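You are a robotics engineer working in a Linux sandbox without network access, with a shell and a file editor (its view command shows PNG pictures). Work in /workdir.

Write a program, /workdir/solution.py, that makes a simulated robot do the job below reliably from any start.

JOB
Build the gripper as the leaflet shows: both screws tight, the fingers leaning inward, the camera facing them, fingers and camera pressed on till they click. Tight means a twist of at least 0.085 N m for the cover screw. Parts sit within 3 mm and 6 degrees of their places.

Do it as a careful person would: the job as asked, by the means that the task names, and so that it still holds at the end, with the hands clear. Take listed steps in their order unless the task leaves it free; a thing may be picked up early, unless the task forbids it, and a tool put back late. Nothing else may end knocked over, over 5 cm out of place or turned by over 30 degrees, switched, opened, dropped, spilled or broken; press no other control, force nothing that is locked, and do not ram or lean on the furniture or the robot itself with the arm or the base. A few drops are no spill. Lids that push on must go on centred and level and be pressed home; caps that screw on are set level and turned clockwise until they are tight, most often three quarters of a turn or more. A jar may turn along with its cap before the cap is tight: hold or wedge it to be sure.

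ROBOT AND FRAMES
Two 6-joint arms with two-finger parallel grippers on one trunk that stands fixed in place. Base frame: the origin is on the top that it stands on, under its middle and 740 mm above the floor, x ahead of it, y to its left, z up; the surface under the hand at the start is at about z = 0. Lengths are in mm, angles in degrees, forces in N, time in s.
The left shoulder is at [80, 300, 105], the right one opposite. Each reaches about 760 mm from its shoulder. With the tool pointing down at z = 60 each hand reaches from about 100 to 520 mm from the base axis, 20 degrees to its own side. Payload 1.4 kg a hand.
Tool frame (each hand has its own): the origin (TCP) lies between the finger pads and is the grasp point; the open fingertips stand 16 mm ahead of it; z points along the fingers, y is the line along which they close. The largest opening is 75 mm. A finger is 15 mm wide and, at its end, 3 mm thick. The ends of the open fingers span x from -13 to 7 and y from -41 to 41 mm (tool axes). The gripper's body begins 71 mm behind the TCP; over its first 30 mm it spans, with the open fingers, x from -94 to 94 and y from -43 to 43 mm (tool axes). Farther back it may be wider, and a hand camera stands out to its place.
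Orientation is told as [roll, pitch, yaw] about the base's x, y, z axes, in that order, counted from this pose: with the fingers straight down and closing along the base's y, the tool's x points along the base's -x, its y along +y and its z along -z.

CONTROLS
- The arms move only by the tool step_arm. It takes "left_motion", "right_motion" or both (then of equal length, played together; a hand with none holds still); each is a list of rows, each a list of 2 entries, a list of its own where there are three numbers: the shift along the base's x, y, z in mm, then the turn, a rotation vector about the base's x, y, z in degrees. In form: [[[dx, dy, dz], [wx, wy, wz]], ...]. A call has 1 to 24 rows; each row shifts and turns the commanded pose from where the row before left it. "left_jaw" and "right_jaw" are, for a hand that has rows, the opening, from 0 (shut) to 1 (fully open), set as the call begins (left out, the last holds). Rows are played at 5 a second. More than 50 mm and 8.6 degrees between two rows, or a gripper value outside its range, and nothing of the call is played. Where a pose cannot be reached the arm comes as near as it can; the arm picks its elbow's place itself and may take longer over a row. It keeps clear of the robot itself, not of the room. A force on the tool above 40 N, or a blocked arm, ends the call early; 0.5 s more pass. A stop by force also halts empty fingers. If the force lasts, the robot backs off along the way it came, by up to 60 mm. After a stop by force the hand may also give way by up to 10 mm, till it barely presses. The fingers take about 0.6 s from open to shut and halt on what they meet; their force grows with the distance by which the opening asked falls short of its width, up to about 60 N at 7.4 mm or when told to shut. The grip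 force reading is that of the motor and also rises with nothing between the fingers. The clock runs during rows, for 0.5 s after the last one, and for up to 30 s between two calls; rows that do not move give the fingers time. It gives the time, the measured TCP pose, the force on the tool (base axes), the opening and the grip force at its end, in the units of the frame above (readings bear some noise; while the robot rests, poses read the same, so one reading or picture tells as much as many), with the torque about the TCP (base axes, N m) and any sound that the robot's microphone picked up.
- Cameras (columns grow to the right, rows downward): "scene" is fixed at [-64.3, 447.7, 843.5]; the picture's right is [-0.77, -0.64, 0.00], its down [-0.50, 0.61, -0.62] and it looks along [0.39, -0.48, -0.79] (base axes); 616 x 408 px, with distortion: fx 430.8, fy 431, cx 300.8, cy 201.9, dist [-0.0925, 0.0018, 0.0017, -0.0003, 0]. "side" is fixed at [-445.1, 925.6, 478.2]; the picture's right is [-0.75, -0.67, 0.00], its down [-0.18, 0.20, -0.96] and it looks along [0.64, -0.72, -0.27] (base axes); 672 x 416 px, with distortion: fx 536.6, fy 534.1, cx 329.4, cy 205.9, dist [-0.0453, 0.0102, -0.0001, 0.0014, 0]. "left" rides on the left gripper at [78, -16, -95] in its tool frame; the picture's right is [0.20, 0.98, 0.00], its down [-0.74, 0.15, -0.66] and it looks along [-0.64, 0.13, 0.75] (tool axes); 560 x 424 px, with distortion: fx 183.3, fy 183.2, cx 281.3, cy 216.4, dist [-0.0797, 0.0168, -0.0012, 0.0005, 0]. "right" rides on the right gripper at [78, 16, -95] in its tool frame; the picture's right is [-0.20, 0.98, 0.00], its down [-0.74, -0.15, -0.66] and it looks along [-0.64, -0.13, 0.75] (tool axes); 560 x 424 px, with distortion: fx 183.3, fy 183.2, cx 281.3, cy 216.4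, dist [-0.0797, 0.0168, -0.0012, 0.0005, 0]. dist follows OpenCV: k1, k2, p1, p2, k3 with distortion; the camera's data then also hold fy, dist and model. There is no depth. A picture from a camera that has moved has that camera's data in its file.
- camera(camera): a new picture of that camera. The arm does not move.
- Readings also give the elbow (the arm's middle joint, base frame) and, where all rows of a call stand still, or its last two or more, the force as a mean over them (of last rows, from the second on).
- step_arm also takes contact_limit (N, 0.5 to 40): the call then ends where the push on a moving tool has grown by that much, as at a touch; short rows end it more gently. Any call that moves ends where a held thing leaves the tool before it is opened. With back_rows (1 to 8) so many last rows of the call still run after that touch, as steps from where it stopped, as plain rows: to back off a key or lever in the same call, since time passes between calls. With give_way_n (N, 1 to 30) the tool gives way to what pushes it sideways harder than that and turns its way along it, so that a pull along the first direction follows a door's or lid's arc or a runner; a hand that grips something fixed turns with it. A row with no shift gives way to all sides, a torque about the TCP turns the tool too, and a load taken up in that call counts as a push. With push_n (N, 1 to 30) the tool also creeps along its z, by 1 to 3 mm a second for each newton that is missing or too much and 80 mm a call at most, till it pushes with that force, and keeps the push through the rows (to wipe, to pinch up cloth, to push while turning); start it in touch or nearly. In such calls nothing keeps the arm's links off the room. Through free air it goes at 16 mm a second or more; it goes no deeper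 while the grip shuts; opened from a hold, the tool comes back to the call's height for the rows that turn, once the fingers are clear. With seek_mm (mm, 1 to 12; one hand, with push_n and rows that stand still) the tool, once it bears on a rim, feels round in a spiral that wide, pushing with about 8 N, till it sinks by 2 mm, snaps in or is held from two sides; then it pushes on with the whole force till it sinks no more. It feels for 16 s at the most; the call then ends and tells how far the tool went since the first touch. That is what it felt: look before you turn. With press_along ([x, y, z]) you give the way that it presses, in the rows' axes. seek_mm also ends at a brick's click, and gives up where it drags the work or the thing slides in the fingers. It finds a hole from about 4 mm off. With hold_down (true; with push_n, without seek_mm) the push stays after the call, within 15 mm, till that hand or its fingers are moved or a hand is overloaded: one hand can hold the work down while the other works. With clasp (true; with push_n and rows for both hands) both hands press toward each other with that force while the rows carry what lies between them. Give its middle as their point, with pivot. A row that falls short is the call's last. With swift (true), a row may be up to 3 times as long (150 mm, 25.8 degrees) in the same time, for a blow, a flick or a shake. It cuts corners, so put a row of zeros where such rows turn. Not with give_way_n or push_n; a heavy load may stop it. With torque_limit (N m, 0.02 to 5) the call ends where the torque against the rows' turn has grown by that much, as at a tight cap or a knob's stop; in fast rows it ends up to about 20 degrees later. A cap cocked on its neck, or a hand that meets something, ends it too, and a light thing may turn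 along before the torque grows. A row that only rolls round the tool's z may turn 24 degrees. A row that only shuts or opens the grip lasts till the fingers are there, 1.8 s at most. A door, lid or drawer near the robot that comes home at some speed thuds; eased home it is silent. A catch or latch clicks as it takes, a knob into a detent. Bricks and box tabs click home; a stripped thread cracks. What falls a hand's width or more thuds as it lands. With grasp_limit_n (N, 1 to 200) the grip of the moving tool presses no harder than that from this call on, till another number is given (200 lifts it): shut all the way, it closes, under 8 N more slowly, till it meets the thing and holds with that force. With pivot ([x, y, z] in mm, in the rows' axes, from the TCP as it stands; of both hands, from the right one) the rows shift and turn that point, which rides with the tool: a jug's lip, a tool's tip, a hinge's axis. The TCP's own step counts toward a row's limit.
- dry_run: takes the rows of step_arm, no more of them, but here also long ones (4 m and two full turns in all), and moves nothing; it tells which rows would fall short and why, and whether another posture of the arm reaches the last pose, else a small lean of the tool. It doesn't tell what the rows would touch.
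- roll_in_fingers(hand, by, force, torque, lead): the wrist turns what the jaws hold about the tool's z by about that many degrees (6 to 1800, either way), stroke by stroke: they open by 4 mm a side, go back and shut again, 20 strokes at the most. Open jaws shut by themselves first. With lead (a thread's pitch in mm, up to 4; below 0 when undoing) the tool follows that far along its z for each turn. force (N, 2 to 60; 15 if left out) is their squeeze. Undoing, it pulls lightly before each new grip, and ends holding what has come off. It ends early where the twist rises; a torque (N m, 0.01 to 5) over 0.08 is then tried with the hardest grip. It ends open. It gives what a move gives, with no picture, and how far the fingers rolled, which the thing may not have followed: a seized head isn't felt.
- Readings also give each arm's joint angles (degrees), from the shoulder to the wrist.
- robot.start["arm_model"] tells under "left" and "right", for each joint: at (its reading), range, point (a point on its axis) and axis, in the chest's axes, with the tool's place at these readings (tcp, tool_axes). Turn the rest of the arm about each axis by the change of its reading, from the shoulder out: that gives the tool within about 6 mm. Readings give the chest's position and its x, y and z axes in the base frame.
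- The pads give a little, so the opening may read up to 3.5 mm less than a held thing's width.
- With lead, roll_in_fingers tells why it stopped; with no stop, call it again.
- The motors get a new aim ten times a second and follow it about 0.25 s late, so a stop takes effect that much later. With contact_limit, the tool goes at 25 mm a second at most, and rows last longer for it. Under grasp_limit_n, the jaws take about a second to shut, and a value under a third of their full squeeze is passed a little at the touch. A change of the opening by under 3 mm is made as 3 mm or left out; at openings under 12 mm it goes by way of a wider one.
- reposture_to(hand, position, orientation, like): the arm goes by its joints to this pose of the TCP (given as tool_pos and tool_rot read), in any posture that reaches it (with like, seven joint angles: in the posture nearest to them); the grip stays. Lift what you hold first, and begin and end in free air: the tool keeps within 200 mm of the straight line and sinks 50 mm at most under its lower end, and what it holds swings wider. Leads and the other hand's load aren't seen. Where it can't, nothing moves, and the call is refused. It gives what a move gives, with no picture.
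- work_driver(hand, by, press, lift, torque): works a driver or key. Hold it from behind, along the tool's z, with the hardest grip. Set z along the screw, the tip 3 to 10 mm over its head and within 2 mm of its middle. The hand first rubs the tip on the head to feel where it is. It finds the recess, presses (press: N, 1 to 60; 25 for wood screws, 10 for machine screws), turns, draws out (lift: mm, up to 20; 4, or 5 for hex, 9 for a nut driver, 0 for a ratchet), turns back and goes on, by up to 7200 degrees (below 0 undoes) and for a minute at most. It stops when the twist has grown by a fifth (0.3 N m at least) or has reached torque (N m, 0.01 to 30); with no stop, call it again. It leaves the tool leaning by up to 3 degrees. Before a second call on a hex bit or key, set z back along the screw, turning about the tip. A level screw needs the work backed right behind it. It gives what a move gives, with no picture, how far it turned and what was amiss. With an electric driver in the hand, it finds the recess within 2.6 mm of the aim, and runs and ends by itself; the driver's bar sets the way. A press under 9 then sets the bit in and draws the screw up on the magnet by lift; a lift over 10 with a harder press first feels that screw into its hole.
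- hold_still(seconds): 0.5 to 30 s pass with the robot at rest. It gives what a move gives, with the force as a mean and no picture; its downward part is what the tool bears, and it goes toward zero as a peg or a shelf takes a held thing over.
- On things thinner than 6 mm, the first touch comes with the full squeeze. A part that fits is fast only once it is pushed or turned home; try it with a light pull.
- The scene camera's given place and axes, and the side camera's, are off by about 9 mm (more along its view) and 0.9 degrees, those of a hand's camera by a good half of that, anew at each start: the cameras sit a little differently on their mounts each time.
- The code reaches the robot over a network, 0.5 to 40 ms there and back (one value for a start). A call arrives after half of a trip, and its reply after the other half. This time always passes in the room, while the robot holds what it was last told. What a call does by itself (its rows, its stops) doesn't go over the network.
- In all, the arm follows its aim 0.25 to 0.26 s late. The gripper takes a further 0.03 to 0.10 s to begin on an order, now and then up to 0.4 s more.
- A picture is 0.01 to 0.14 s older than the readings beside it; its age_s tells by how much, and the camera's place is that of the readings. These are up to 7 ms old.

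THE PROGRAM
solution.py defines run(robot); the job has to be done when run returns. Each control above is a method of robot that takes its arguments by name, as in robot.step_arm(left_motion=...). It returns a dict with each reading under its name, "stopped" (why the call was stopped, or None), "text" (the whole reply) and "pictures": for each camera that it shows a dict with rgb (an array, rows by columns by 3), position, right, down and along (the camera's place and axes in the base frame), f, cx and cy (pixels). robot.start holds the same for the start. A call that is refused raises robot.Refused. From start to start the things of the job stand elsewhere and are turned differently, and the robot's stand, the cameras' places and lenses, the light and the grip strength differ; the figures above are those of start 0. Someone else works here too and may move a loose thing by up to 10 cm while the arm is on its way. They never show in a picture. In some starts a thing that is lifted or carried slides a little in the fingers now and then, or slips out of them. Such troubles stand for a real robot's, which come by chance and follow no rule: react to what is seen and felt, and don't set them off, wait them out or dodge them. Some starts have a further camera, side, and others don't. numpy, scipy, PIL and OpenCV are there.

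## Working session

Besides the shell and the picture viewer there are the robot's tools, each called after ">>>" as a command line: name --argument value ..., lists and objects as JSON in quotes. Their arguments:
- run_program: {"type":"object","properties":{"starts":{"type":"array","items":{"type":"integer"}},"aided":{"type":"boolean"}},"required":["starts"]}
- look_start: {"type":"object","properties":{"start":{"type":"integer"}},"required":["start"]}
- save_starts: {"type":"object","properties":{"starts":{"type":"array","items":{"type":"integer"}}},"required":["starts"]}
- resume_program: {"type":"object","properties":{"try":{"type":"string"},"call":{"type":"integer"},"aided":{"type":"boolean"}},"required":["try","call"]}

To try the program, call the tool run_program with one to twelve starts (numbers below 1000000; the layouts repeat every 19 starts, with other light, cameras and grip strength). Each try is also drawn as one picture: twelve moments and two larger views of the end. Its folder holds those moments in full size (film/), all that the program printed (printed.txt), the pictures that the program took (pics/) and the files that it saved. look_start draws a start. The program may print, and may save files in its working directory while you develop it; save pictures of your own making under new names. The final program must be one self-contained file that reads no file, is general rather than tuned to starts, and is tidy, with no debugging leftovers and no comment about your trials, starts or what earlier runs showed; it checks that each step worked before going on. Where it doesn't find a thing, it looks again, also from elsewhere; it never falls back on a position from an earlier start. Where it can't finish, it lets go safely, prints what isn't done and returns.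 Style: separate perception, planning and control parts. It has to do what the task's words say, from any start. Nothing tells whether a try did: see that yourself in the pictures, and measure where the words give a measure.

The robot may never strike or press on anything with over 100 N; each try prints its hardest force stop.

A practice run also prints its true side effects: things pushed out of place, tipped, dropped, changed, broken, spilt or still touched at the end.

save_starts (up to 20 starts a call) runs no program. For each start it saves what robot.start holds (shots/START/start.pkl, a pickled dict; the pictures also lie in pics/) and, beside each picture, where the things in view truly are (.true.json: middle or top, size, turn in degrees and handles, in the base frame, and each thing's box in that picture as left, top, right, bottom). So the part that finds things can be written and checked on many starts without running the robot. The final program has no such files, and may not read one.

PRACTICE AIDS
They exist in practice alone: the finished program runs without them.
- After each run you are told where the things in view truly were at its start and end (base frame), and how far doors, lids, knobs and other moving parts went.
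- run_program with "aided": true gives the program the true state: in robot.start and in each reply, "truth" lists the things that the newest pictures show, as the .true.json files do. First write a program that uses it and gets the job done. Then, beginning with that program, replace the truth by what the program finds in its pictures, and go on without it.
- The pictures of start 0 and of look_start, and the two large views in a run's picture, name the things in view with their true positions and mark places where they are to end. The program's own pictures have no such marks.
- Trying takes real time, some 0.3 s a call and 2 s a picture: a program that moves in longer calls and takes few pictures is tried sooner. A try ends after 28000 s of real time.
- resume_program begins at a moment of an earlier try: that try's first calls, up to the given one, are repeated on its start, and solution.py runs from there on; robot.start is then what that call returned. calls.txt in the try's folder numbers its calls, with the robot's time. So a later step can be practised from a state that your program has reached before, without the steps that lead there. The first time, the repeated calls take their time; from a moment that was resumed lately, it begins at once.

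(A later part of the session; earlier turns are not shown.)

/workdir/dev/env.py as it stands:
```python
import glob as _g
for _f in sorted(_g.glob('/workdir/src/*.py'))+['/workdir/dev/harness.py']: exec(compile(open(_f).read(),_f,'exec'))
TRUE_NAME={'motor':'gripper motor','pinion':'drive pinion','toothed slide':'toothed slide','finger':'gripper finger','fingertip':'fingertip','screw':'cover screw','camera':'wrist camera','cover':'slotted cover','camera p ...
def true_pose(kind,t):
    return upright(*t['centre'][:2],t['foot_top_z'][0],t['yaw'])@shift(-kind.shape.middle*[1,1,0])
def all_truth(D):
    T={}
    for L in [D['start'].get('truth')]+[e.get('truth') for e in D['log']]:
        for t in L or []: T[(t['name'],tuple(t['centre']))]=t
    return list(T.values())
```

```bash
cd /workdir; grep -n "" runs/042_start8/log.txt | cut -c1-230 | sed -n '1,22p;60,175p'
```

```text
1:housing left ((0.97,0.85),(0.93,0.81),(0.94,0.78))
2:housing right ((0.86,0.65),(0.84,0.55))
3:== survey: call 48, t=88.7 real 96 cpu 4 wait {'step_arm': 68.6, 'camera': 23.5}
4:hunt screw [429.11 -13.81 10.00] 4 ((0.23,(428.00,-14.00,1.00)),(0.14,(467.00,-142.00,4.00)),(0.11,(484.00,280.00,3.00)),(0.11,(385.00,134.00,53.00)))
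5:hunt screw [551.40 -13.81 10.00] 6 ((0.28,(428.00,-14.00,2.00)),(0.15,(467.00,-144.00,4.00)),(0.13,(697.00,-257.00,2.00)),(0.12,(664.00,-249.00,3.00)))
6:recognised screw 0.24 True [0.04 -0.02 1.00] [428.00 -14.21 9.61]
7:examined False T[-0.2 -0.8 -1.6 y0 t0/2]
8:hunt screw [466.90 102.50 10.00] 8 ((0.21,(410.00,172.00,7.00)),(0.19,(468.00,-143.00,4.00)),(0.16,(356.00,163.00,56.00)),(0.15,(584.00,-296.00,3.00)))
9:hunt screw [330.17 58.07 10.00] 10 ((0.21,(435.00,10.00,6.00)),(0.15,(442.00,-37.00,3.00)),(0.14,(449.00,-70.00,4.00)),(0.14,(607.00,-273.00,6.00)))
10:hunt screw [330.17 -85.70 10.00] 12 ((0.18,(452.00,45.00,9.00)),(0.16,(360.00,177.00,60.00)),(0.15,(437.00,1.00,18.00)),(0.15,(441.00,-37.00,3.00)))
11:hunt screw [466.90 -130.13 10.00] 14 ((0.16,(465.00,-143.00,5.00)),(0.14,(360.00,176.00,61.00)),(0.13,(447.00,-65.00,4.00)),(0.13,(489.00,296.00,9.00)))
12:hunt screw [379.20 121.84 72.55] 16 ((0.18,(472.00,10.00,2.00)),(0.18,(342.00,203.00,10.00)),(0.17,(450.00,7.00,3.00)),(0.17,(466.00,-143.00,5.00)))
13:hunt screw [434.20 121.97 15.00] 18 ((0.28,(440.00,52.00,22.00)),(0.20,(472.00,12.00,3.00)),(0.19,(450.00,6.00,3.00)),(0.18,(466.00,-143.00,4.00)))
14:recognised screw 0.26 False [-0.27 0.39 -0.88] [439.73 49.56 7.03]
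15:examined False T[-12.0 -66.6 -4.3 y0 t0/178]
16:hunt screw [329.20 121.73 15.00] 20 ((0.19,(473.00,11.00,2.00)),(0.18,(489.00,294.00,8.00)),(0.17,(42.00,27.00,4.00)),(0.15,(358.00,165.00,56.00)))
17:hunt screw [379.38 43.84 15.00] 22 ((0.20,(472.00,11.00,2.00)),(0.19,(489.00,298.00,7.00)),(0.17,(450.00,6.00,3.00)),(0.17,(42.00,27.00,4.00)))
18:hunt screw [379.02 199.84 15.00] 24 ((0.21,(490.00,295.00,8.00)),(0.19,(338.00,51.00,22.00)),(0.19,(490.00,14.00,2.00)),(0.16,(466.00,-141.00,4.00)))
19:hunt screw [443.92 -83.04 14.95] 26 ((0.19,(490.00,295.00,7.00)),(0.19,(446.00,-56.00,4.00)),(0.18,(463.00,-120.00,2.00)),(0.17,(463.00,-121.00,3.00)))
20:hunt screw [517.71 -64.68 14.99] 28 ((0.31,(95.00,309.00,5.00)),(0.23,(475.00,306.00,7.00)),(0.17,(440.00,178.00,8.00)),(0.13,(479.00,-87.00,29.00)))
21:recognised screw 0.00 True [0.55 -0.83 -0.01] [95.40 317.69 5.31]
22:examined False T[369.6 -191.7 3.7 y0 t0/90]
60:left (0.96,0.84) [-0.52 -0.08 -1.37 0.01 -0.11 0.14] T[-0.5 -0.9 1.1 y-0 t0/0]
61:The pinion is in place.
62:== pinion: call 279, t=783.4 real 932 cpu 208 wait {'step_arm': 590.5, 'camera': 116.4}
63:first slide 0.97 left G(0,w12,lip0) 0.97 [-0.00 -0.00 1.00] 0 False
64:inspect toothed slide left 0
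65:inspect toothed slide left 0
66:inspect toothed slide left 0
67:first slide: it is not where it was
68:
69:hunt toothed slide [338.92 313.63 10.00] 4 ((0.66,(408.00,360.00,1.00)),(0.20,(541.00,547.00,23.00)),(0.11,(550.00,430.00,15.00)),(0.04,(619.00,391.00,24.00)))
70:recognised toothed slide 0.74 True [-0.00 0.00 1.00] [389.82 374.09 14.82]
71:examined True T[1.1 -3.0 -0.8 y0 t0/0]
72:first slide 0.97 left G(90,w10,lip0) 0.97 [-0.00 0.00 1.00] 0 False
73:over (0.88,0.93) False T[1.4 -2.0 -0.7 y0 t0/0]
74:lifted [-0.01 0.34 0.27 -0.00 0.05 -0.03] (0.98) 8.90 T[0.6 -2.0 -1.1 y0 t0/0]
75:arrived (0.95,0.88) [0.18 1.15 22.61] 8.90 T[1.1 -1.4 -0.7 y-0 t0/0]
76:tried (0.95,0.89) [0.00 0.00] [-0.78 -0.17 0.76] [0.45 -0.26 0.01]
77:pushed 8.00 [-1.33 -0.35 -1.60] [-1.02 0.75 6.99] ()
78:relaxed [-1.44 0.18 -0.21] [0.50 0.00 2.40]
79:left (0.96,0.84) [-0.50 -0.09 -0.07 0.01 0.05 -0.20] T[0.2 -1.1 -0.1 y0 t0/0]
80:The first slide is in place.
81:== firstslide: call 329, t=884.5 real 1060 cpu 218 wait {'step_arm': 686.7, 'camera': 139.0}
82:second slide 0.88 left G(180,w12,lip0) 0.88 [0.00 0.00 1.00] 0 False
83:over (None,0.87) False T[0.6 -1.9 0.0 y-0 t0/0]
84:lifted [-0.04 -0.04 0.40 -0.01 -0.11 -0.01] (0.99) 10.90 T[0.6 -1.9 -0.6 y-0 t0/1]
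85:arrived (0.94,0.95) [-0.17 -2.99 23.84] 10.90 T[-0.0 -0.6 0.8 y-0 t0/1]
86:tried (0.94,0.96) [0.00 0.00] [0.10 -0.15 3.46] [0.28 -0.28 0.24]
87:pushed 8.00 [-1.07 0.18 -2.16] [0.05 0.25 7.77] ()
88:relaxed [-0.41 -0.23 -0.87] [0.40 -0.10 1.90]
89:left (0.93,0.88) [0.02 0.04 -0.51 -0.04 -0.00 -0.17] T[-0.0 -0.7 0.4 y0 t0/0]
90:The second slide is in place.
91:== secondslide: call 356, t=917.8 real 1112 cpu 219 wait {'step_arm': 730.3, 'camera': 146.5}
92:cover 0.97 left G(135,w21.9,lip0) 0.97 [-0.00 -0.00 1.00] 0 False
93:over (None,0.80) False T[0.5 -3.2 0.0 y-1 t0/0]
94:lifted [0.11 -0.12 -0.04 0.07 0.20 0.16] (0.85) 20.70 T[0.8 -3.2 -0.4 y-1 t0/1]
95:arrived (0.94,0.90) [0.25 -0.84 27.94] 20.70 T[0.3 -1.4 0.5 y0 t1/0]
96:tried (0.94,0.89) [0.00 0.00] [-0.50 -0.29 9.75] [0.99 -0.19 -0.49]
97:tried (0.92,0.83) [0.00 0.00] [0.05 0.80 -0.15] [0.91 -0.84 2.68]
98:pushed 8.00 [-0.07 0.40 -1.62] [-0.92 0.95 6.24] ()
99:relaxed [-0.02 0.42 -0.43] [-0.60 0.80 -1.20]
100:left (0.95,0.91) [0.08 0.17 0.17 -0.02 0.01 -0.08] T[0.3 -1.6 0.2 y-0 t0/0]
101:The cover is in place.
102:== cover: call 385, t=955.2 real 1172 cpu 221 wait {'step_arm': 780.2, 'camera': 155.1}
103:first screw 0.97 left G(15,w9.9,lip0) 0.97 [-0.00 0.00 1.00] 0 False
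104:inspect screw left 0
105:inspect screw left 0
106:inspect screw right 0
107:first screw: it is not where it was
108:
109:hunt screw [464.42 127.83 10.00] 4 ((0.38,(428.00,-13.00,1.00)),(0.27,(351.00,201.00,8.00)),(0.26,(347.00,52.00,8.00)),(0.23,(385.00,170.00,66.00)))
110:recognised screw 0.26 True [0.00 -0.01 1.00] [428.35 -13.61 9.20]
111:examined False T[0.2 -2.0 -0.8 y0 t0/1]
112:hunt screw [586.72 127.83 10.00] 6 ((0.27,(346.00,54.00,8.00)),(0.27,(351.00,201.00,8.00)),(0.22,(450.00,6.00,3.00)),(0.21,(385.00,170.00,65.00)))
113:recognised screw 0.16 True [0.29 0.92 0.24] [340.95 53.57 12.98]
114:examined False T[80.9 -68.0 -8.0 y0 t0/7]
115:hunt screw [502.22 244.14 10.00] 8 ((0.23,(450.00,6.00,3.00)),(0.23,(332.00,180.00,9.00)),(0.20,(391.00,72.00,85.00)),(0.20,(426.00,55.00,13.00)))
116:hunt screw [365.48 199.71 10.00] 10 ((0.26,(337.00,193.00,16.00)),(0.25,(450.00,6.00,3.00)),(0.25,(346.00,47.00,11.00)),(0.22,(106.00,309.00,8.00)))
117:hunt screw [365.48 55.95 10.00] 12 ((0.22,(106.00,309.00,8.00)),(0.21,(488.00,19.00,5.00)),(0.18,(467.00,-142.00,3.00)),(0.17,(442.00,-46.00,3.00)))
118:hunt screw [502.22 11.52 10.00] 14 ((0.25,(472.00,13.00,4.00)),(0.22,(106.00,309.00,8.00)),(0.15,(610.00,-253.00,7.00)),(0.14,(92.00,206.00,7.00)))
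119:hunt screw [379.48 121.66 72.60] 16 ((0.22,(106.00,309.00,8.00)),(0.20,(453.00,190.00,8.00)),(0.19,(473.00,11.00,2.00)),(0.14,(425.00,-2.00,6.00)))
120:hunt screw [434.49 121.80 15.06] 18 ((0.27,(440.00,53.00,22.00)),(0.19,(472.00,12.00,3.00)),(0.18,(336.00,188.00,24.00)),(0.17,(448.00,179.00,7.00)))
121:recognised screw 0.28 True [0.51 0.49 0.71] [439.55 47.18 5.95]
122:examined False T[-11.5 -66.9 -3.9 y0 t0/176]
123:hunt screw [329.49 121.51 15.04] 20 ((0.35,(439.00,191.00,20.00)),(0.16,(472.00,11.00,3.00)),(0.16,(337.00,190.00,23.00)),(0.15,(444.00,-45.00,3.00)))
124:recognised screw 0.31 False [0.49 0.48 0.73] [441.53 187.97 6.00]
125:examined True T[23.4 -62.7 3.6 y0 t0/43]
126:first screw 0.88 left G(-30,w9.9,lip0) 0.88 [0.08 -0.01 1.00] 0 False
127:over (None,0.84) False T[0.3 -1.9 -0.5 y0 t0/4]
128:lifted [0.57 -0.34 -0.30 -0.08 -0.13 -0.28] (0.70) 8.60 T[-0.1 -2.9 -0.0 y0 t0/5]
129:arrived (0.92,0.85) [0.23 -0.81 18.96] 8.60 T[0.3 -1.4 -0.5 y0 t4/0]
130:SLID 1.03 1.21 [-1.63 -0.08 -2.68 1.01 15.58 0.25]
131:tried (0.91,0.74) [0.00 0.00] [-0.58 0.42 5.52] [1.21 -0.58 5.08]
132:SLID 0.93 1.20 [2.09 -0.07 -0.11 0.15 -8.32 -0.26]
133:tried (0.86,0.79) [-0.00 0.00] [0.63 0.27 0.02] [1.43 -1.38 2.44]
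134:pushed 4.00 [0.60 -0.05 -0.53] [0.75 -0.61 4.20] ()
135:relaxed [0.16 0.07 -0.22] [0.00 0.00 0.60]
136:left (0.91,0.86) [0.00 -0.05 0.09 0.01 -0.00 -0.46] T[0.6 -1.7 0.4 y0 t0/0]
137:  ! 603 {'stopped': 'stopped in row 12 (left hand): the torque grew by the amount asked; the commanded pose is now the measured one', 'stopped in row 12 (left hand)': 'the torque grew by the amount asked; the commanded pose is
138:twists 15 (0.28,0.31,0.42,0.46)
139:  ! 614 {'stopped': 'stopped in row 2 (left hand): the torque grew by the amount asked; the commanded pose is now the measured one', 'stopped in row 2 (left hand)': 'the torque grew by the amount asked; the commanded pose is n
140:twists 4 (0.29,0.29,0.16,0.15)
141:turned left 24 2212.50 (0.40,0.20) ()
142:tight (0.88,0.84) 0.00 T[0.5 -1.6 0.4 y0 t0/0]
143:The first screw is in place.
144:== firstscrew: call 622, t=1577.8 real 1977 cpu 336 wait {'step_arm': 1421.4, 'camera': 203.7}
145:second screw: no hand can take it there
146:
147:hunt screw [444.65 183.32 10.00] 4 ((0.25,(339.00,194.00,19.00)),(0.20,(398.00,126.00,67.00)),(0.19,(441.00,56.00,27.00)),(0.19,(336.00,69.00,6.00)))
148:hunt screw [566.95 183.32 10.00] 6 ((0.37,(427.00,-17.00,-0.00)),(0.29,(411.00,108.00,67.00)),(0.26,(338.00,194.00,19.00)),(0.20,(385.00,154.00,69.00)))
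149:recognised screw 0.28 True [-0.01 0.01 1.00] [428.17 -13.48 9.30]
150:examined False T[0.6 1.8 0.5 y0 t0/0]
151:recognised screw 0.18 False [0.69 -0.69 -0.21] [412.02 126.19 72.34]
152:examined False T[0.5 3.3 -4.4 y0 t0/79]
153:hunt screw [482.45 299.63 10.00] 8 ((0.30,(339.00,194.00,18.00)),(0.19,(336.00,69.00,6.00)),(0.16,(446.00,68.00,12.00)),(0.15,(387.00,151.00,74.00)))
154:recognised screw 0.34 True [0.37 0.51 0.78] [336.40 195.01 6.18]
155:examined True T[75.3 -75.3 58.1 y0 t0/39]
156:second screw: no hand can take it there
157:
158:hunt screw [335.94 200.86 10.00] 4 ((0.22,(447.00,185.00,11.00)),(0.21,(344.00,42.00,8.00)),(0.19,(442.00,44.00,10.00)),(0.18,(481.00,-78.00,41.00)))
159:hunt screw [458.24 200.86 10.00] 6 ((0.25,(486.00,-93.00,28.00)),(0.21,(336.00,39.00,7.00)),(0.18,(430.00,-14.00,-0.00)),(0.17,(448.00,6.00,3.00)))
160:hunt screw [373.73 317.17 10.00] 8 ((0.25,(486.00,-93.00,29.00)),(0.18,(429.00,-13.00,0.00)),(0.16,(341.00,41.00,10.00)),(0.14,(472.00,15.00,3.00)))
161:hunt screw [237.00 272.74 10.00] 10 ((0.24,(346.00,46.00,10.00)),(0.23,(429.00,-16.00,-1.00)),(0.18,(366.00,66.00,74.00)),(0.16,(473.00,11.00,2.00)))
162:hunt screw [237.00 128.97 10.00] 12 ((0.23,(446.00,-64.00,4.00)),(0.20,(370.00,56.00,71.00)),(0.17,(52.00,11.00,6.00)),(0.15,(430.00,-14.00,-0.00)))
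163:hunt screw [373.73 84.55 10.00] 14 ((0.22,(468.00,-143.00,3.00)),(0.18,(449.00,4.00,2.00)),(0.17,(52.00,11.00,6.00)),(0.17,(429.00,203.00,11.00)))
164:hunt screw [379.47 121.56 72.60] 16 ((0.20,(468.00,-143.00,3.00)),(0.19,(444.00,188.00,11.00)),(0.18,(436.00,66.00,12.00)),(0.15,(463.00,-127.00,3.00)))
165:hunt screw [434.48 121.71 15.06] 18 ((0.20,(468.00,-143.00,3.00)),(0.16,(343.00,203.00,11.00)),(0.15,(446.00,7.00,3.00)),(0.15,(457.00,-105.00,4.00)))
166:hunt screw [329.48 121.41 15.05] 20 ((0.21,(38.00,28.00,3.00)),(0.16,(468.00,-143.00,2.00)),(0.15,(426.00,47.00,9.00)),(0.15,(465.00,-135.00,3.00)))
167:hunt screw [379.70 43.55 15.07] 22 ((0.24,(428.00,-13.00,-0.00)),(0.21,(38.00,28.00,3.00)),(0.16,(43.00,17.00,3.00)),(0.16,(481.00,-96.00,29.00)))
168:hunt screw [379.25 199.55 15.04] 24 ((0.32,(428.00,-13.00,0.00)),(0.17,(467.00,-143.00,4.00)),(0.16,(462.00,-121.00,15.00)),(0.16,(481.00,-95.00,29.00)))
169:recognised screw 0.26 True [-0.01 0.00 1.00] [428.19 -13.66 9.42]
170:examined False T[0.1 -2.0 -0.4 y0 t0/1]
171:hunt screw [444.14 -82.77 14.94] 26 ((0.27,(469.00,-144.00,3.00)),(0.20,(450.00,183.00,8.00)),(0.19,(435.00,51.00,23.00)),(0.19,(462.00,-118.00,3.00)))
172:hunt screw [517.90 -64.44 15.00] 28 ((0.17,(435.00,177.00,8.00)),(0.17,(449.00,63.00,9.00)),(0.13,(541.00,527.00,3.00)),(0.13,(655.00,-258.00,3.00)))
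173:hunt screw [458.59 16.64 15.05] 30 ((0.38,(337.00,191.00,-5.00)),(0.22,(337.00,56.00,24.00)),(0.16,(451.00,199.00,8.00)),(0.14,(490.00,15.00,3.00)))
174:recognised screw 0.20 False [0.57 -0.25 -0.78] [334.41 189.72 14.28]
175:examined False T[75.0 -71.3 59.6 y0 t0/0]
```

```bash
cd /workdir; grep -n "" runs/042_start8/log.txt | cut -c1-200 | sed -n '23,45p;176,290p' | grep -v "hunt screw"; ls runs/042_start8/ov*; cat dev/ev.py
```

```text
24:recognised screw 0.22 False [0.87 0.25 0.42] [341.52 188.67 7.39]
25:examined False T[128.3 -65.6 -2.9 y0 t0/174]
38:recognised screw 0.41 True [0.08 0.00 1.00] [465.72 127.90 9.95]
39:examined True T[-0.5 -2.3 -0.8 y0 t0/5]
40:== stock: call 222, t=687.9 real 820 cpu 202 wait {'step_arm': 501.3, 'camera': 99.1}
41:motor 0.71 left G(-90,w40,lip0) 0.97 [-0.00 0.00 1.00] 1 False
42:over (0.95,0.75) False T[-0.5 -1.2 0.0 y-0 t0/0]
43:lifted [-0.06 0.22 0.44 -0.21 -0.03 -0.00] (0.75) 39.00 T[-0.1 -1.2 -0.7 y-0 t0/0]
44:arrived (0.96,0.72) [2.65 -1.78 38.45] 39.00 T[1.3 -1.8 -0.8 y0 t0/0]
45:tried (0.96,0.77) [0.00 0.00] [0.23 -0.64 19.98] [-0.78 0.44 -0.40]
197:recognised screw 0.26 False [0.23 0.14 -0.96] [438.82 50.16 6.23]
198:examined False T[-11.8 -66.3 -3.7 y0 t0/179]
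199:recognised screw 0.23 False [-0.71 -0.05 0.70] [336.42 53.65 7.67]
200:examined False T[84.9 -66.4 -3.6 y0 t0/79]
203:recognised screw 0.23 True [0.05 -0.04 1.00] [428.10 -13.66 9.48]
204:examined False T[0.2 -1.7 -0.4 y0 t0/1]
209:recognised screw 0.37 True [-0.04 0.10 0.99] [337.05 190.97 4.51]
210:examined True T[75.0 -70.9 59.6 y0 t0/6]
211:second screw 0.27 left G(-60,w9.9,lip-3) 0.47 [-0.04 0.10 0.99] 2 False
212:inspect screw left 1
213:inspect screw right 1
214:inspect screw left 2
215:over (0.78,None) True T[75.0 -71.5 60.2 y0 t0/6]
216:  ! 965 {'stopped': 'stopped in row 8 (left hand): the force on the tool passed its limit at 43 N (the readings are from after the stop); the commanded pose is now the measured one', 'stops so far
217:second screw: the left arm fell short: stopped in row 8 (left hand): the force on the tool passed its limit at 43 N (the readings are from after the stop); the commanded pose is now the measured o
218:
219:  ! 966 {'stops so far': '1, the hardest at 43 N'}
220:  ! 967 {'stops so far': '1, the hardest at 43 N'}
221:second screw: no clear way for the left arm
222:
223:  ! 968 {'stops so far': '1, the hardest at 43 N'}
224:  ! 969 {'stopped': 'stopped in row 8 (left hand): the force on the tool passed its limit at 44 N (the readings are from after the stop); the commanded pose is now the measured one', 'stops so far
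225:second screw: the left arm fell short: stopped in row 8 (left hand): the force on the tool passed its limit at 44 N (the readings are from after the stop); the commanded pose is now the measured o
226:
227:  ! 970 {'stops so far': '2, the hardest at 44 N'}
228:  ! 971 {'stopped': 'stopped in row 8 (left hand): the force on the tool passed its limit at 42 N (the readings are from after the stop); the commanded pose is now the measured one', 'stops so far
229:second screw: the left arm fell short: stopped in row 8 (left hand): the force on the tool passed its limit at 42 N (the readings are from after the stop); the commanded pose is now the measured o
230:
231:  ! 972 {'stops so far': '3, the hardest at 44 N'}
232:  ! 973 {'stopped': 'stopped in row 8 (left hand): the force on the tool passed its limit at 42 N (the readings are from after the stop); the commanded pose is now the measured one', 'stops so far
233:second screw: the left arm fell short: stopped in row 8 (left hand): the force on the tool passed its limit at 42 N (the readings are from after the stop); the commanded pose is now the measured o
234:
235:  ! 974 {'stops so far': '4, the hardest at 44 N'}
236:  ! 975 {'stopped': 'stopped in row 8 (left hand): the force on the tool passed its limit at 41 N (the readings are from after the stop); the commanded pose is now the measured one', 'stops so far
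237:second screw: the left arm fell short: stopped in row 8 (left hand): the force on the tool passed its limit at 41 N (the readings are from after the stop); the commanded pose is now the measured o
238:
239:  ! 976 {'stops so far': '5, the hardest at 44 N'}
240:  ! 977 {'stopped': 'stopped in row 8 (left hand): the force on the tool passed its limit at 41 N (the readings are from after the stop); the commanded pose is now the measured one', 'stops so far
241:second screw: the left arm fell short: stopped in row 8 (left hand): the force on the tool passed its limit at 41 N (the readings are from after the stop); the commanded pose is now the measured o
242:
243:  ! 978 {'stops so far': '6, the hardest at 44 N'}
244:  ! 979 {'stops so far': '6, the hardest at 44 N'}
245:second screw: no clear way for the left arm
246:
247:  ! 980 {'stops so far': '6, the hardest at 44 N'}
248:  ! 981 {'stopped': 'stopped in row 8 (left hand): the force on the tool passed its limit at 41 N (the readings are from after the stop); the commanded pose is now the measured one', 'stops so far
249:second screw: the left arm fell short: stopped in row 8 (left hand): the force on the tool passed its limit at 41 N (the readings are from after the stop); the commanded pose is now the measured o
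250:
251:  ! 982 {'stops so far': '7, the hardest at 44 N'}
252:  ! 983 {'stops so far': '7, the hardest at 44 N'}
253:second screw: no clear way for the left arm
254:
255:* Hopeless('the second screw could not be fitted')
256:Traceback (most recent call last):
257:  File "/workdir/dev/harness.py", line 95, in drive
258:    try: job(b); print('* FINISHED')
259:         ~~~^^^
260:  File "/workdir/src/k_job.py", line 291, in build
261:    self.go_on()  # dev
262:    ~~~~~~~~~~^^
263:  File "/workdir/src/k_job.py", line 297, in go_on
264:    self.persist(self.fit, seat)
265:    ~~~~~~~~~~~~^^^^^^^^^^^^^^^^
266:  File "/workdir/src/k_job.py", line 313, in persist
267:    raise Hopeless(f"the {seat.name} could not be fitted")
268:env.Hopeless: the second screw could not be fitted
269:== end: call 983, t=2775.7 real 3505 cpu 721 wait {'step_arm': 2427.6, 'camera': 337.8}
270:  ! 984 {'stops so far': '7, the hardest at 44 N'}
271:  ! 985 {'stopped': 'stopped in row 8 (left hand): the force on the tool passed its limit at 42 N (the readings are from after the stop); the commanded pose is now the measured one', 'stops so far
272:the left arm fell short: stopped in row 8 (left hand): the force on the tool passed its limit at 42 N (the readings are from after the stop); the commanded pose is now the measured one
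273:  ! 986 {'stops so far': '8, the hardest at 44 N'}
274:  ! 987 {'stopped': 'stopped in row 8 (left hand): the force on the tool passed its limit at 40 N (the readings are from after the stop); the commanded pose is now the measured one', 'stops so far
275:the left arm fell short: stopped in row 8 (left hand): the force on the tool passed its limit at 40 N (the readings are from after the stop); the commanded pose is now the measured one
276:no clear way for the left arm
runs/042_start8/ov0.png
runs/042_start8/ov1.png
runs/042_start8/ov2.png
runs/042_start8/ov3.png
runs/042_start8/ov4.png
from env import *
import glob
def ck(s,name='survey'):
    return resume(type('R',(),dict(start=None,Refused=None)),sorted(glob.glob(f'/workdir/runs/0[23][90]_start{s}/ck_{name}.pkl'))[-1])
def truths(b):
    T={}
    for n,L in b.truths:
        for t in L: T[(t['name'],tuple(np.round(t['centre'])))]=t
    return list(T.values())
if __name__=='__main__':
  for s in sys.argv[1:]:
    t0=time.time(); n,b=load(f'/tmp/ck{s}.pkl'); S=b.scene; TR=truths(b)
    print('start',s)
    for kind in LOOSE_KINDS:
        if kind is COVER: S.find_post(S.pictures)
        S.search(kind); out=[]; bad=len(S.all(kind))<kind.count
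        tr=[true_pose(kind,t) for t in TR if t['name']==TRUE_NAME[kind.name]]
        for th in S.all(kind):
            P=min(tr,key=lambda P:norm(P[:3,3]-th.pose[:3,3]))
            dy=wrap(yaw_of(th.pose)-yaw_of(P),kind.period or 1e-9)
            if kind is FINGER: pass
            out.append(f"{(th.pose-P)[:3,3].round(1)} {dy:.1f}")
            bad|=norm((th.pose-P)[:3,3])>5 or abs(dy)>6
        ms=sorted([float(d[0]) for d in S.debug],reverse=True)
        dd=[m for m,p in S.debug if p and min(norm(P[:2,3]-p) for P in tr)>12]; gg=[max([m for m,p in S.debug if p and norm(P[:2,3]-p)<12]+[0]) for P in tr]
        weak=min(gg)<max(dd+[0.05])+0.15
        weak|=not all(t.clear for t in S.all(kind)); out+=['UNCLEAR' for t in S.all(kind) if not t.clear]
        if bad or weak: print(f'  {"BAD" if bad else "   "} {kind.name:14}',*out,'|',[(float(m),p) for m,p in S.debug if m>0.15],'true',[P[:2,3].round().tolist() for P in tr] if bad else '')
    P=[true_pose(POST,t) for t in TR if t['name']=='camera post'][0]; log('  post',(S.all(POST)[0].pose-P)[:3,3],'t',time.time()-t0)
    b.planner.clutter=Clutter(S); b.seats=leaflet(S.housing); save((n,b),f'/tmp/st{s}.pkl')
```

```bash
cd /workdir; cat src/e_vision.py; cat dev/env.py
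```

```text
# ----------------------------------------------------------------------------
# Perception: pictures, and shapes laid over them
# ----------------------------------------------------------------------------

def ramp(value, zero, one):
    return np.clip((value - zero) / (one - zero), 0, 1)


def sample(image, pixels):
    flat = pixels.reshape(-1, 2).astype(np.float32)
    rows = np.pad(flat, ((0, -len(flat) % 1000 or 1000), (0, 0))).reshape(-1, 1000, 2)
    values = cv2.remap(image, rows, None, cv2.INTER_LINEAR, borderMode=cv2.BORDER_REPLICATE)
    return values.reshape((-1,) + image.shape[2:])[:len(flat)].reshape(pixels.shape[:-1] + image.shape[2:])


class Picture:
    """One picture of a hand camera, with the postures and openings that go with it."""

    def __init__(self, data, hand, postures, openings):
        self.hand, self.postures, self.openings = hand, postures, openings
        self.rgb = data["rgb"].astype(np.float32)
        self.size = np.array(self.rgb.shape[1::-1])
        self.focal, self.centre = np.array([data["f"], data["fy"]]), np.array([data["cx"], data["cy"]])
        self.distortion = data["dist"]
        self.eye = None
        self.view = None
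        self._maps = {}

    def project(self, points):
        depth = np.maximum(points[..., 2], 1e-3)
        x, y = np.clip(points[..., 0] / depth, -3, 3), np.clip(points[..., 1] / depth, -3, 3)
        k1, k2, p1, p2, k3 = self.distortion
        r2 = x * x + y * y
        gain = 1 + r2 * (k1 + r2 * (k2 + r2 * k3))
        return self.centre + self.focal * np.stack([x * gain + 2 * p1 * x * y + p2 * (r2 + 2 * x * x),
                                                    y * gain + 2 * p2 * x * y + p1 * (r2 + 2 * y * y)], -1)

    def shows(self, points, border=4):
        pixels = self.project(points)
        return (points[..., 2] > 15) & ((pixels > border) & (pixels < self.size - 1 - border)).all(-1)

    def colour(self, colour):
        """How much each pixel looks like that colour; the hand's own body tells what grey is."""
        if colour not in self._maps:
            smooth = cv2.GaussianBlur(self.rgb, (0, 0), 0.7)
            logs = np.log(smooth + 10)
            height, width = logs.shape[:2]
            body = slice(int(0.91 * height), height - 3), slice(int(0.42 * width), int(0.58 * width))
            red, blue = (c - np.median(c[body]) for c in (logs[..., 0] - logs[..., 1], logs[..., 2] - logs[..., 1]))
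            warmth, tint = 1.96 * red - 3.11 * blue, np.abs(0.85 * red + 0.53 * blue)
            wood = ramp(warmth, 0.45, 0.7) * ramp(warmth, 1.9, 1.6) * ramp(tint, 0.1, 0.06)
            level = smooth[..., 1] / np.median(smooth[..., 1][wood > 0.5] if wood.max() > 0.5 else 140)
            wood *= ramp(level, 0.25, 0.35)
            grey = (1 - wood) * ramp(warmth, 1.2, 0.9) * ramp(warmth, -1.0, -0.6) * ramp(tint, 0.22, 0.14)
            maps = {WOOD: wood, DARK: grey * ramp(level, 0.95, 0.7), PALE: grey * ramp(level, 0.35, 0.55),
                    BLUE: ramp(blue, 0.15, 0.3) * ramp(red, -0.05, -0.15),
                    TEAL: ramp(red, -0.15, -0.35) * ramp(blue + 0.2 * red, 0.15, 0.05),
                    GOLD: ramp(blue, -0.36, -0.5) * ramp(red + 0.3 * blue, 0.25, 0.15),
                    ORANGE: ramp(red, 0.3, 0.45) * ramp(blue, -0.2, -0.32) * ramp(red + 0.3 * blue, 0.15, 0.25),
                    RED: ramp(red, 0.3, 0.5) * ramp(blue, -0.32, -0.2)}
            plain = ramp(np.hypot(red, blue), 0.4, 0.3)
            maps[BLACK] = plain * ramp(level + 0.25 * wood, 0.75, 0.5)
            maps[DARK] = np.maximum(maps[DARK], plain * ramp(level, 0.4, 0.3))
            self._maps.update({name: value.astype(np.float32) for name, value in maps.items()})
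        return self._maps[colour]

    def slopes(self):
        """The squared colour gradients xx, xy and yy."""
        if "slopes" not in self._maps:
            smooth = cv2.GaussianBlur(self.rgb, (0, 0), 0.9)
            gx, gy = cv2.Sobel(smooth, -1, 1, 0) / 8, cv2.Sobel(smooth, -1, 0, 1) / 8
            self._maps["slopes"] = np.dstack([(gx * gx).sum(2), (gx * gy).sum(2), (gy * gy).sum(2)])
        return self._maps["slopes"]

    def own_hand(self):
        """The jaws and the palm, each with its pose as this camera sees it."""
        half = self.openings[self.hand] / 2
        return [(jaw, self.eye @ shift([0, side * half, 0])) for side, jaw in JAWS.items()] + [(PALM, self.eye)]

    def clear(self):
        """Where the hand does not stand in the way."""
        if "clear" not in self._maps:
            covered = np.zeros(self.rgb.shape[:2], np.uint8)
            steps = np.linspace(0, 1, 6)[:, None, None, None]
            for shape, pose in self.own_hand():
                corners = apply(pose, shape.corners)
                rims = corners + steps * (np.roll(corners, -1, axis=1) - corners)
                for rim in self.project(rims).transpose(1, 2, 0, 3).reshape(len(corners), -1, 2):
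                    cv2.fillPoly(covered, [np.clip(rim, -4000, 4000).astype(np.int32)], 1)
            self._maps["clear"] = 1 - cv2.dilate(covered, np.ones((7, 7))).astype(np.float32)
        return self._maps["clear"]

    def silhouettes(self, things, margin):
        """The pixels that things on the table take up."""
        covered = np.zeros(self.rgb.shape[:2], np.uint8)
        for thing in things:
            for low, high in thing.kind.boxes:
                corners = apply(self.view @ thing.pose, list(itertools.product(*zip(low - margin, high + margin))))
                if corners[:, 2].min() > 20:
                    cv2.fillConvexPoly(covered, cv2.convexHull(self.project(corners).astype(np.int32)), 1)
        return covered


class Outline:
    """The edges of a shape that a picture should show, the shape being posed in the camera's axes."""

    def __init__(self, picture, shape, pose, others=(), most=None):
        self.picture, self.shape = picture, shape
        eye = inv(pose)[:3, 3]
        toward = eye - shape.point
        first, second = (toward * shape.first).sum(1) > 0, (toward * shape.second).sum(1) > 0
        k = np.flatnonzero((first != second) | (first & shape.crease))
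        stride = 1 if most is None else len(k) // most + 1
        k = k[::stride]
        k = k[picture.shows(apply(pose, shape.point[k]))]
        k = k[~shape.hides(eye, shape.point[k])]
        self.possible = max(len(k), 1)
        for other, its_pose in others:
            k = k[~other.hides(inv(its_pose)[:3, 3], apply(inv(its_pose) @ pose, shape.point[k]), spare=1.2)]
        self.index, self.rim = k, (first != second)[k]
        self.point, self.paint = shape.point[k], shape.paint[k]
        self.outward = (shape.first + shape.second)[k]
        self.share = stride * shape.length[k] * np.where(shape.soft[k] & ~self.rim, 0.15, 1)
        self.place(pose)

    def place(self, pose):
        self.pose = pose
        self.pixel = self.picture.project(apply(pose, self.point))
        along = self.flow(self.shape.tangent[self.index])
        self.normal = unit(along[:, ::-1] * [-1, 1])
        self.normal *= np.where((self.flow(self.outward) * self.normal).sum(1) < 0, -1, 1)[:, None]
        self.weight = norm(along, axis=1) * self.share

    def flow(self, motion):
        """Pixels moved for a motion of the points, given in the shape's axes."""
        return (self.picture.project(apply(self.pose, self.point + 0.05 * motion)) - self.pixel) / 0.05

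    def gradient(self):
        """How a small motion of the shape moves each edge across itself."""
        by_shift = np.stack([(self.flow(axis) * self.normal).sum(1) for axis in np.eye(3)], 1)
        return np.c_[by_shift, np.radians(np.cross(self.point, by_shift))]

    def bias(self):
        """The covariance of what blur and shading may feign: a small shape's distance and tilt above all."""
        middle = np.average(self.point, 0, self.weight)
        extent = np.average(((self.pixel - np.average(self.pixel, 0, self.weight)) ** 2).sum(1), 0, self.weight) + 10
        ray = middle - inv(self.pose)[:3, 3]
        along = np.outer(ray, ray)
        bias = np.zeros((6, 6))
        bias[:3, :3] = along * (20 / extent) ** 2 + np.eye(3) * (ray @ ray) * (0.15 / self.picture.focal[0]) ** 2
        bias[3:, 3:] = (np.eye(3) - along / (ray @ ray)) * (500 / extent) ** 2 + np.eye(3) * 50 / extent
        return adjoint(shift(middle)) @ bias @ adjoint(shift(middle)).T

    def edge_score(self, moved=0.0):
        xx, xy, yy = np.moveaxis(sample(self.picture.slopes(), self.pixel + moved), -1, 0)
        nx, ny = self.normal.T
        across = np.maximum(xx * nx * nx + 2 * xy * nx * ny + yy * ny * ny, 0)
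        across, lengthwise = np.sqrt(across), np.sqrt(np.maximum(xx + yy - across, 0))
        return ((across - lengthwise) / (across + lengthwise + 8)) @ self.weight / (self.weight.sum() + 5)

    def colour_score(self, moved=0.0, gap=1.5, contrast=1.0):
        """The mean of the right colour just inside the rim, less that just outside."""
        total = np.zeros(np.shape(moved)[:-2])
        for paint in np.unique(self.paint[self.rim]):
            k = self.rim & (self.paint == paint)
            pixels, colour = (self.pixel + moved)[..., k, :], self.picture.colour(paint)
            inside, outside = (sample(colour, pixels + side * gap * self.normal[k]) for side in (-1, 1))
            total = total + (inside - contrast * outside) @ self.weight[k]
        return total / (self.weight[self.rim].sum() + 5)

    def find_edges(self, reach):
        """Distance in pixels to the likeliest edge near each point, and its sharpness."""
        steps = np.arange(-reach - 1, reach + 1.01, 0.5)
        line = self.pixel[:, None] + steps[:, None] * self.normal[:, None]
        beside = 0.7 * (self.normal[:, ::-1] * [1, -1])[:, None]
        profile = sum(cv2.remap(self.picture.rgb, (line + k * beside).astype(np.float32), None, cv2.INTER_CUBIC,
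                                borderMode=cv2.BORDER_REPLICATE) for k in (-1, 0, 1)) / 3
        slope = norm(profile[:, 2:] - profile[:, :-2], axis=2) / np.sqrt(3)
        before, middle, after = slope[:, :-2], slope[:, 1:-1], slope[:, 2:]
        steps = steps[2:-2]
        merit = ((middle >= before) & (middle > after)) * np.sqrt(middle) * np.exp(-(steps / reach) ** 2)
        best = np.arange(len(merit)), merit.argmax(1)
        a, b, c = before[best], middle[best], after[best]
        offset = steps[best[1]] + 0.25 * (a - c) / np.minimum(a - 2 * b + c, -1e-6)
        return np.clip(offset, -reach, reach), (merit[best] > 0) * b * b / (b * b + 36)


@dataclass
class Fit:
    """A shape fitted to a picture: its pose, what the edges tell about it, and how well they agree."""
    pose: np.ndarray
    information: np.ndarray
    pull: np.ndarray
    agreement: float
    score: float
    length: float
    bare: float

    @property
    def merit(self):
        return self.agreement * self.score

    @property
    def quality(self):
        """From 0.95 on, the picture can be taken to show the shape there."""
        return self.agreement + min(self.score, 0.45)


EDGE_WEIGHT = 3.0


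def best_shift(outline, reach):
    """The pose, moved across the view by up to reach pixels, that suits the picture best."""
    pose = outline.pose
    centre = apply(pose, outline.point).mean(0)
    first = unit(np.cross(EY, centre))
    ways = np.array([first, np.cross(unit(centre), first)]) @ pose[:3, :3]
    flows = np.array([outline.flow(way) for way in ways])
    scale = norm(flows, axis=2).mean(1)
    steps = np.linspace(-reach, reach, 2 * int(min(reach, 14)) + 1)
    grid = np.stack(np.meshgrid(steps, steps), -1).reshape(-1, 2)
    moved = np.tensordot(grid / scale, flows, 1)
    score = outline.edge_score(moved) + 0.5 * outline.colour_score(moved) - 0.04 * (grid ** 2).sum(1) / reach ** 2
    return pose @ shift(grid[score.argmax()] / scale @ ways)


def fit_shape(picture, shape, expected, doubt, others=(), start=None):
    """Lays a shape on the edges of a picture; doubt is the covariance of its expected pose."""
    pose = expected if start is None else start
    outline = Outline(picture, shape, pose, others, most=250)
    if outline.weight.sum() < 15:
        return None
    slope = outline.gradient()
    reach = 3 * np.sqrt(np.percentile(((slope @ doubt) * slope).sum(1), 75))
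    if reach > 2:
        pose = best_shift(outline, min(reach, 28))
    stiffness = np.linalg.inv(doubt + 1e-6 * np.eye(6))
    reaches = [5, 4, 3] * int(reach > 6) + [3, 2.5] * int(reach > 2) + [2, 2, 1.5, 1.5]
    for turn, reach in enumerate(reaches):
        if turn % 3 == 0:
            outline = Outline(picture, shape, pose, others)
            if outline.weight.sum() < 15:
                return None
        outline.place(pose)
        offset, sharpness = outline.find_edges(reach)
        slope, step, away = outline.gradient(), np.zeros(6), as_step(inv(expected) @ pose)
        for _ in range(4):
            miss = offset - slope @ step
            weight = EDGE_WEIGHT * outline.weight * sharpness / (1 + (miss / (0.3 * reach)) ** 2) ** 2
            information = (slope * weight[:, None]).T @ slope
            step = np.linalg.solve(information + stiffness, slope.T @ (weight * offset) - stiffness @ away)
        pose = pose @ nudge(step)
    miss = offset - slope @ step
    outline.place(pose)
    length = outline.weight.sum()
    agreement = (outline.weight * ramp(sharpness, 0.05, 0.3) * ramp(np.abs(miss), 0.8, 0.4)).sum() / length
    score = outline.edge_score() + 0.5 * outline.colour_score()
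    trust = np.linalg.inv(np.eye(6) * (1 + weight.sum() / 600) + information @ outline.bias())
    return Fit(pose, trust @ information, trust @ slope.T @ (weight * miss), agreement, score, length,
               len(outline.index) / outline.possible)
import glob as _g
for _f in sorted(_g.glob('/workdir/src/*.py'))+['/workdir/dev/harness.py']: exec(compile(open(_f).read(),_f,'exec'))
TRUE_NAME={'motor':'gripper motor','pinion':'drive pinion','toothed slide':'toothed slide','finger':'gripper finger','fingertip':'fingertip','screw':'cover screw','camera':'wrist camera','cover':'slotted cover','camera post':'camera post','tool holder':'tool holder','key':'t-handle hex key'}
def true_pose(kind,t):
    return upright(*t['centre'][:2],t['foot_top_z'][0],t['yaw'])@shift(-kind.shape.middle*[1,1,0])
def all_truth(D):
    T={}
    for L in [D['start'].get('truth')]+[e.get('truth') for e in D['log']]:
        for t in L or []: T[(t['name'],tuple(t['centre']))]=t
    return list(T.values())
```

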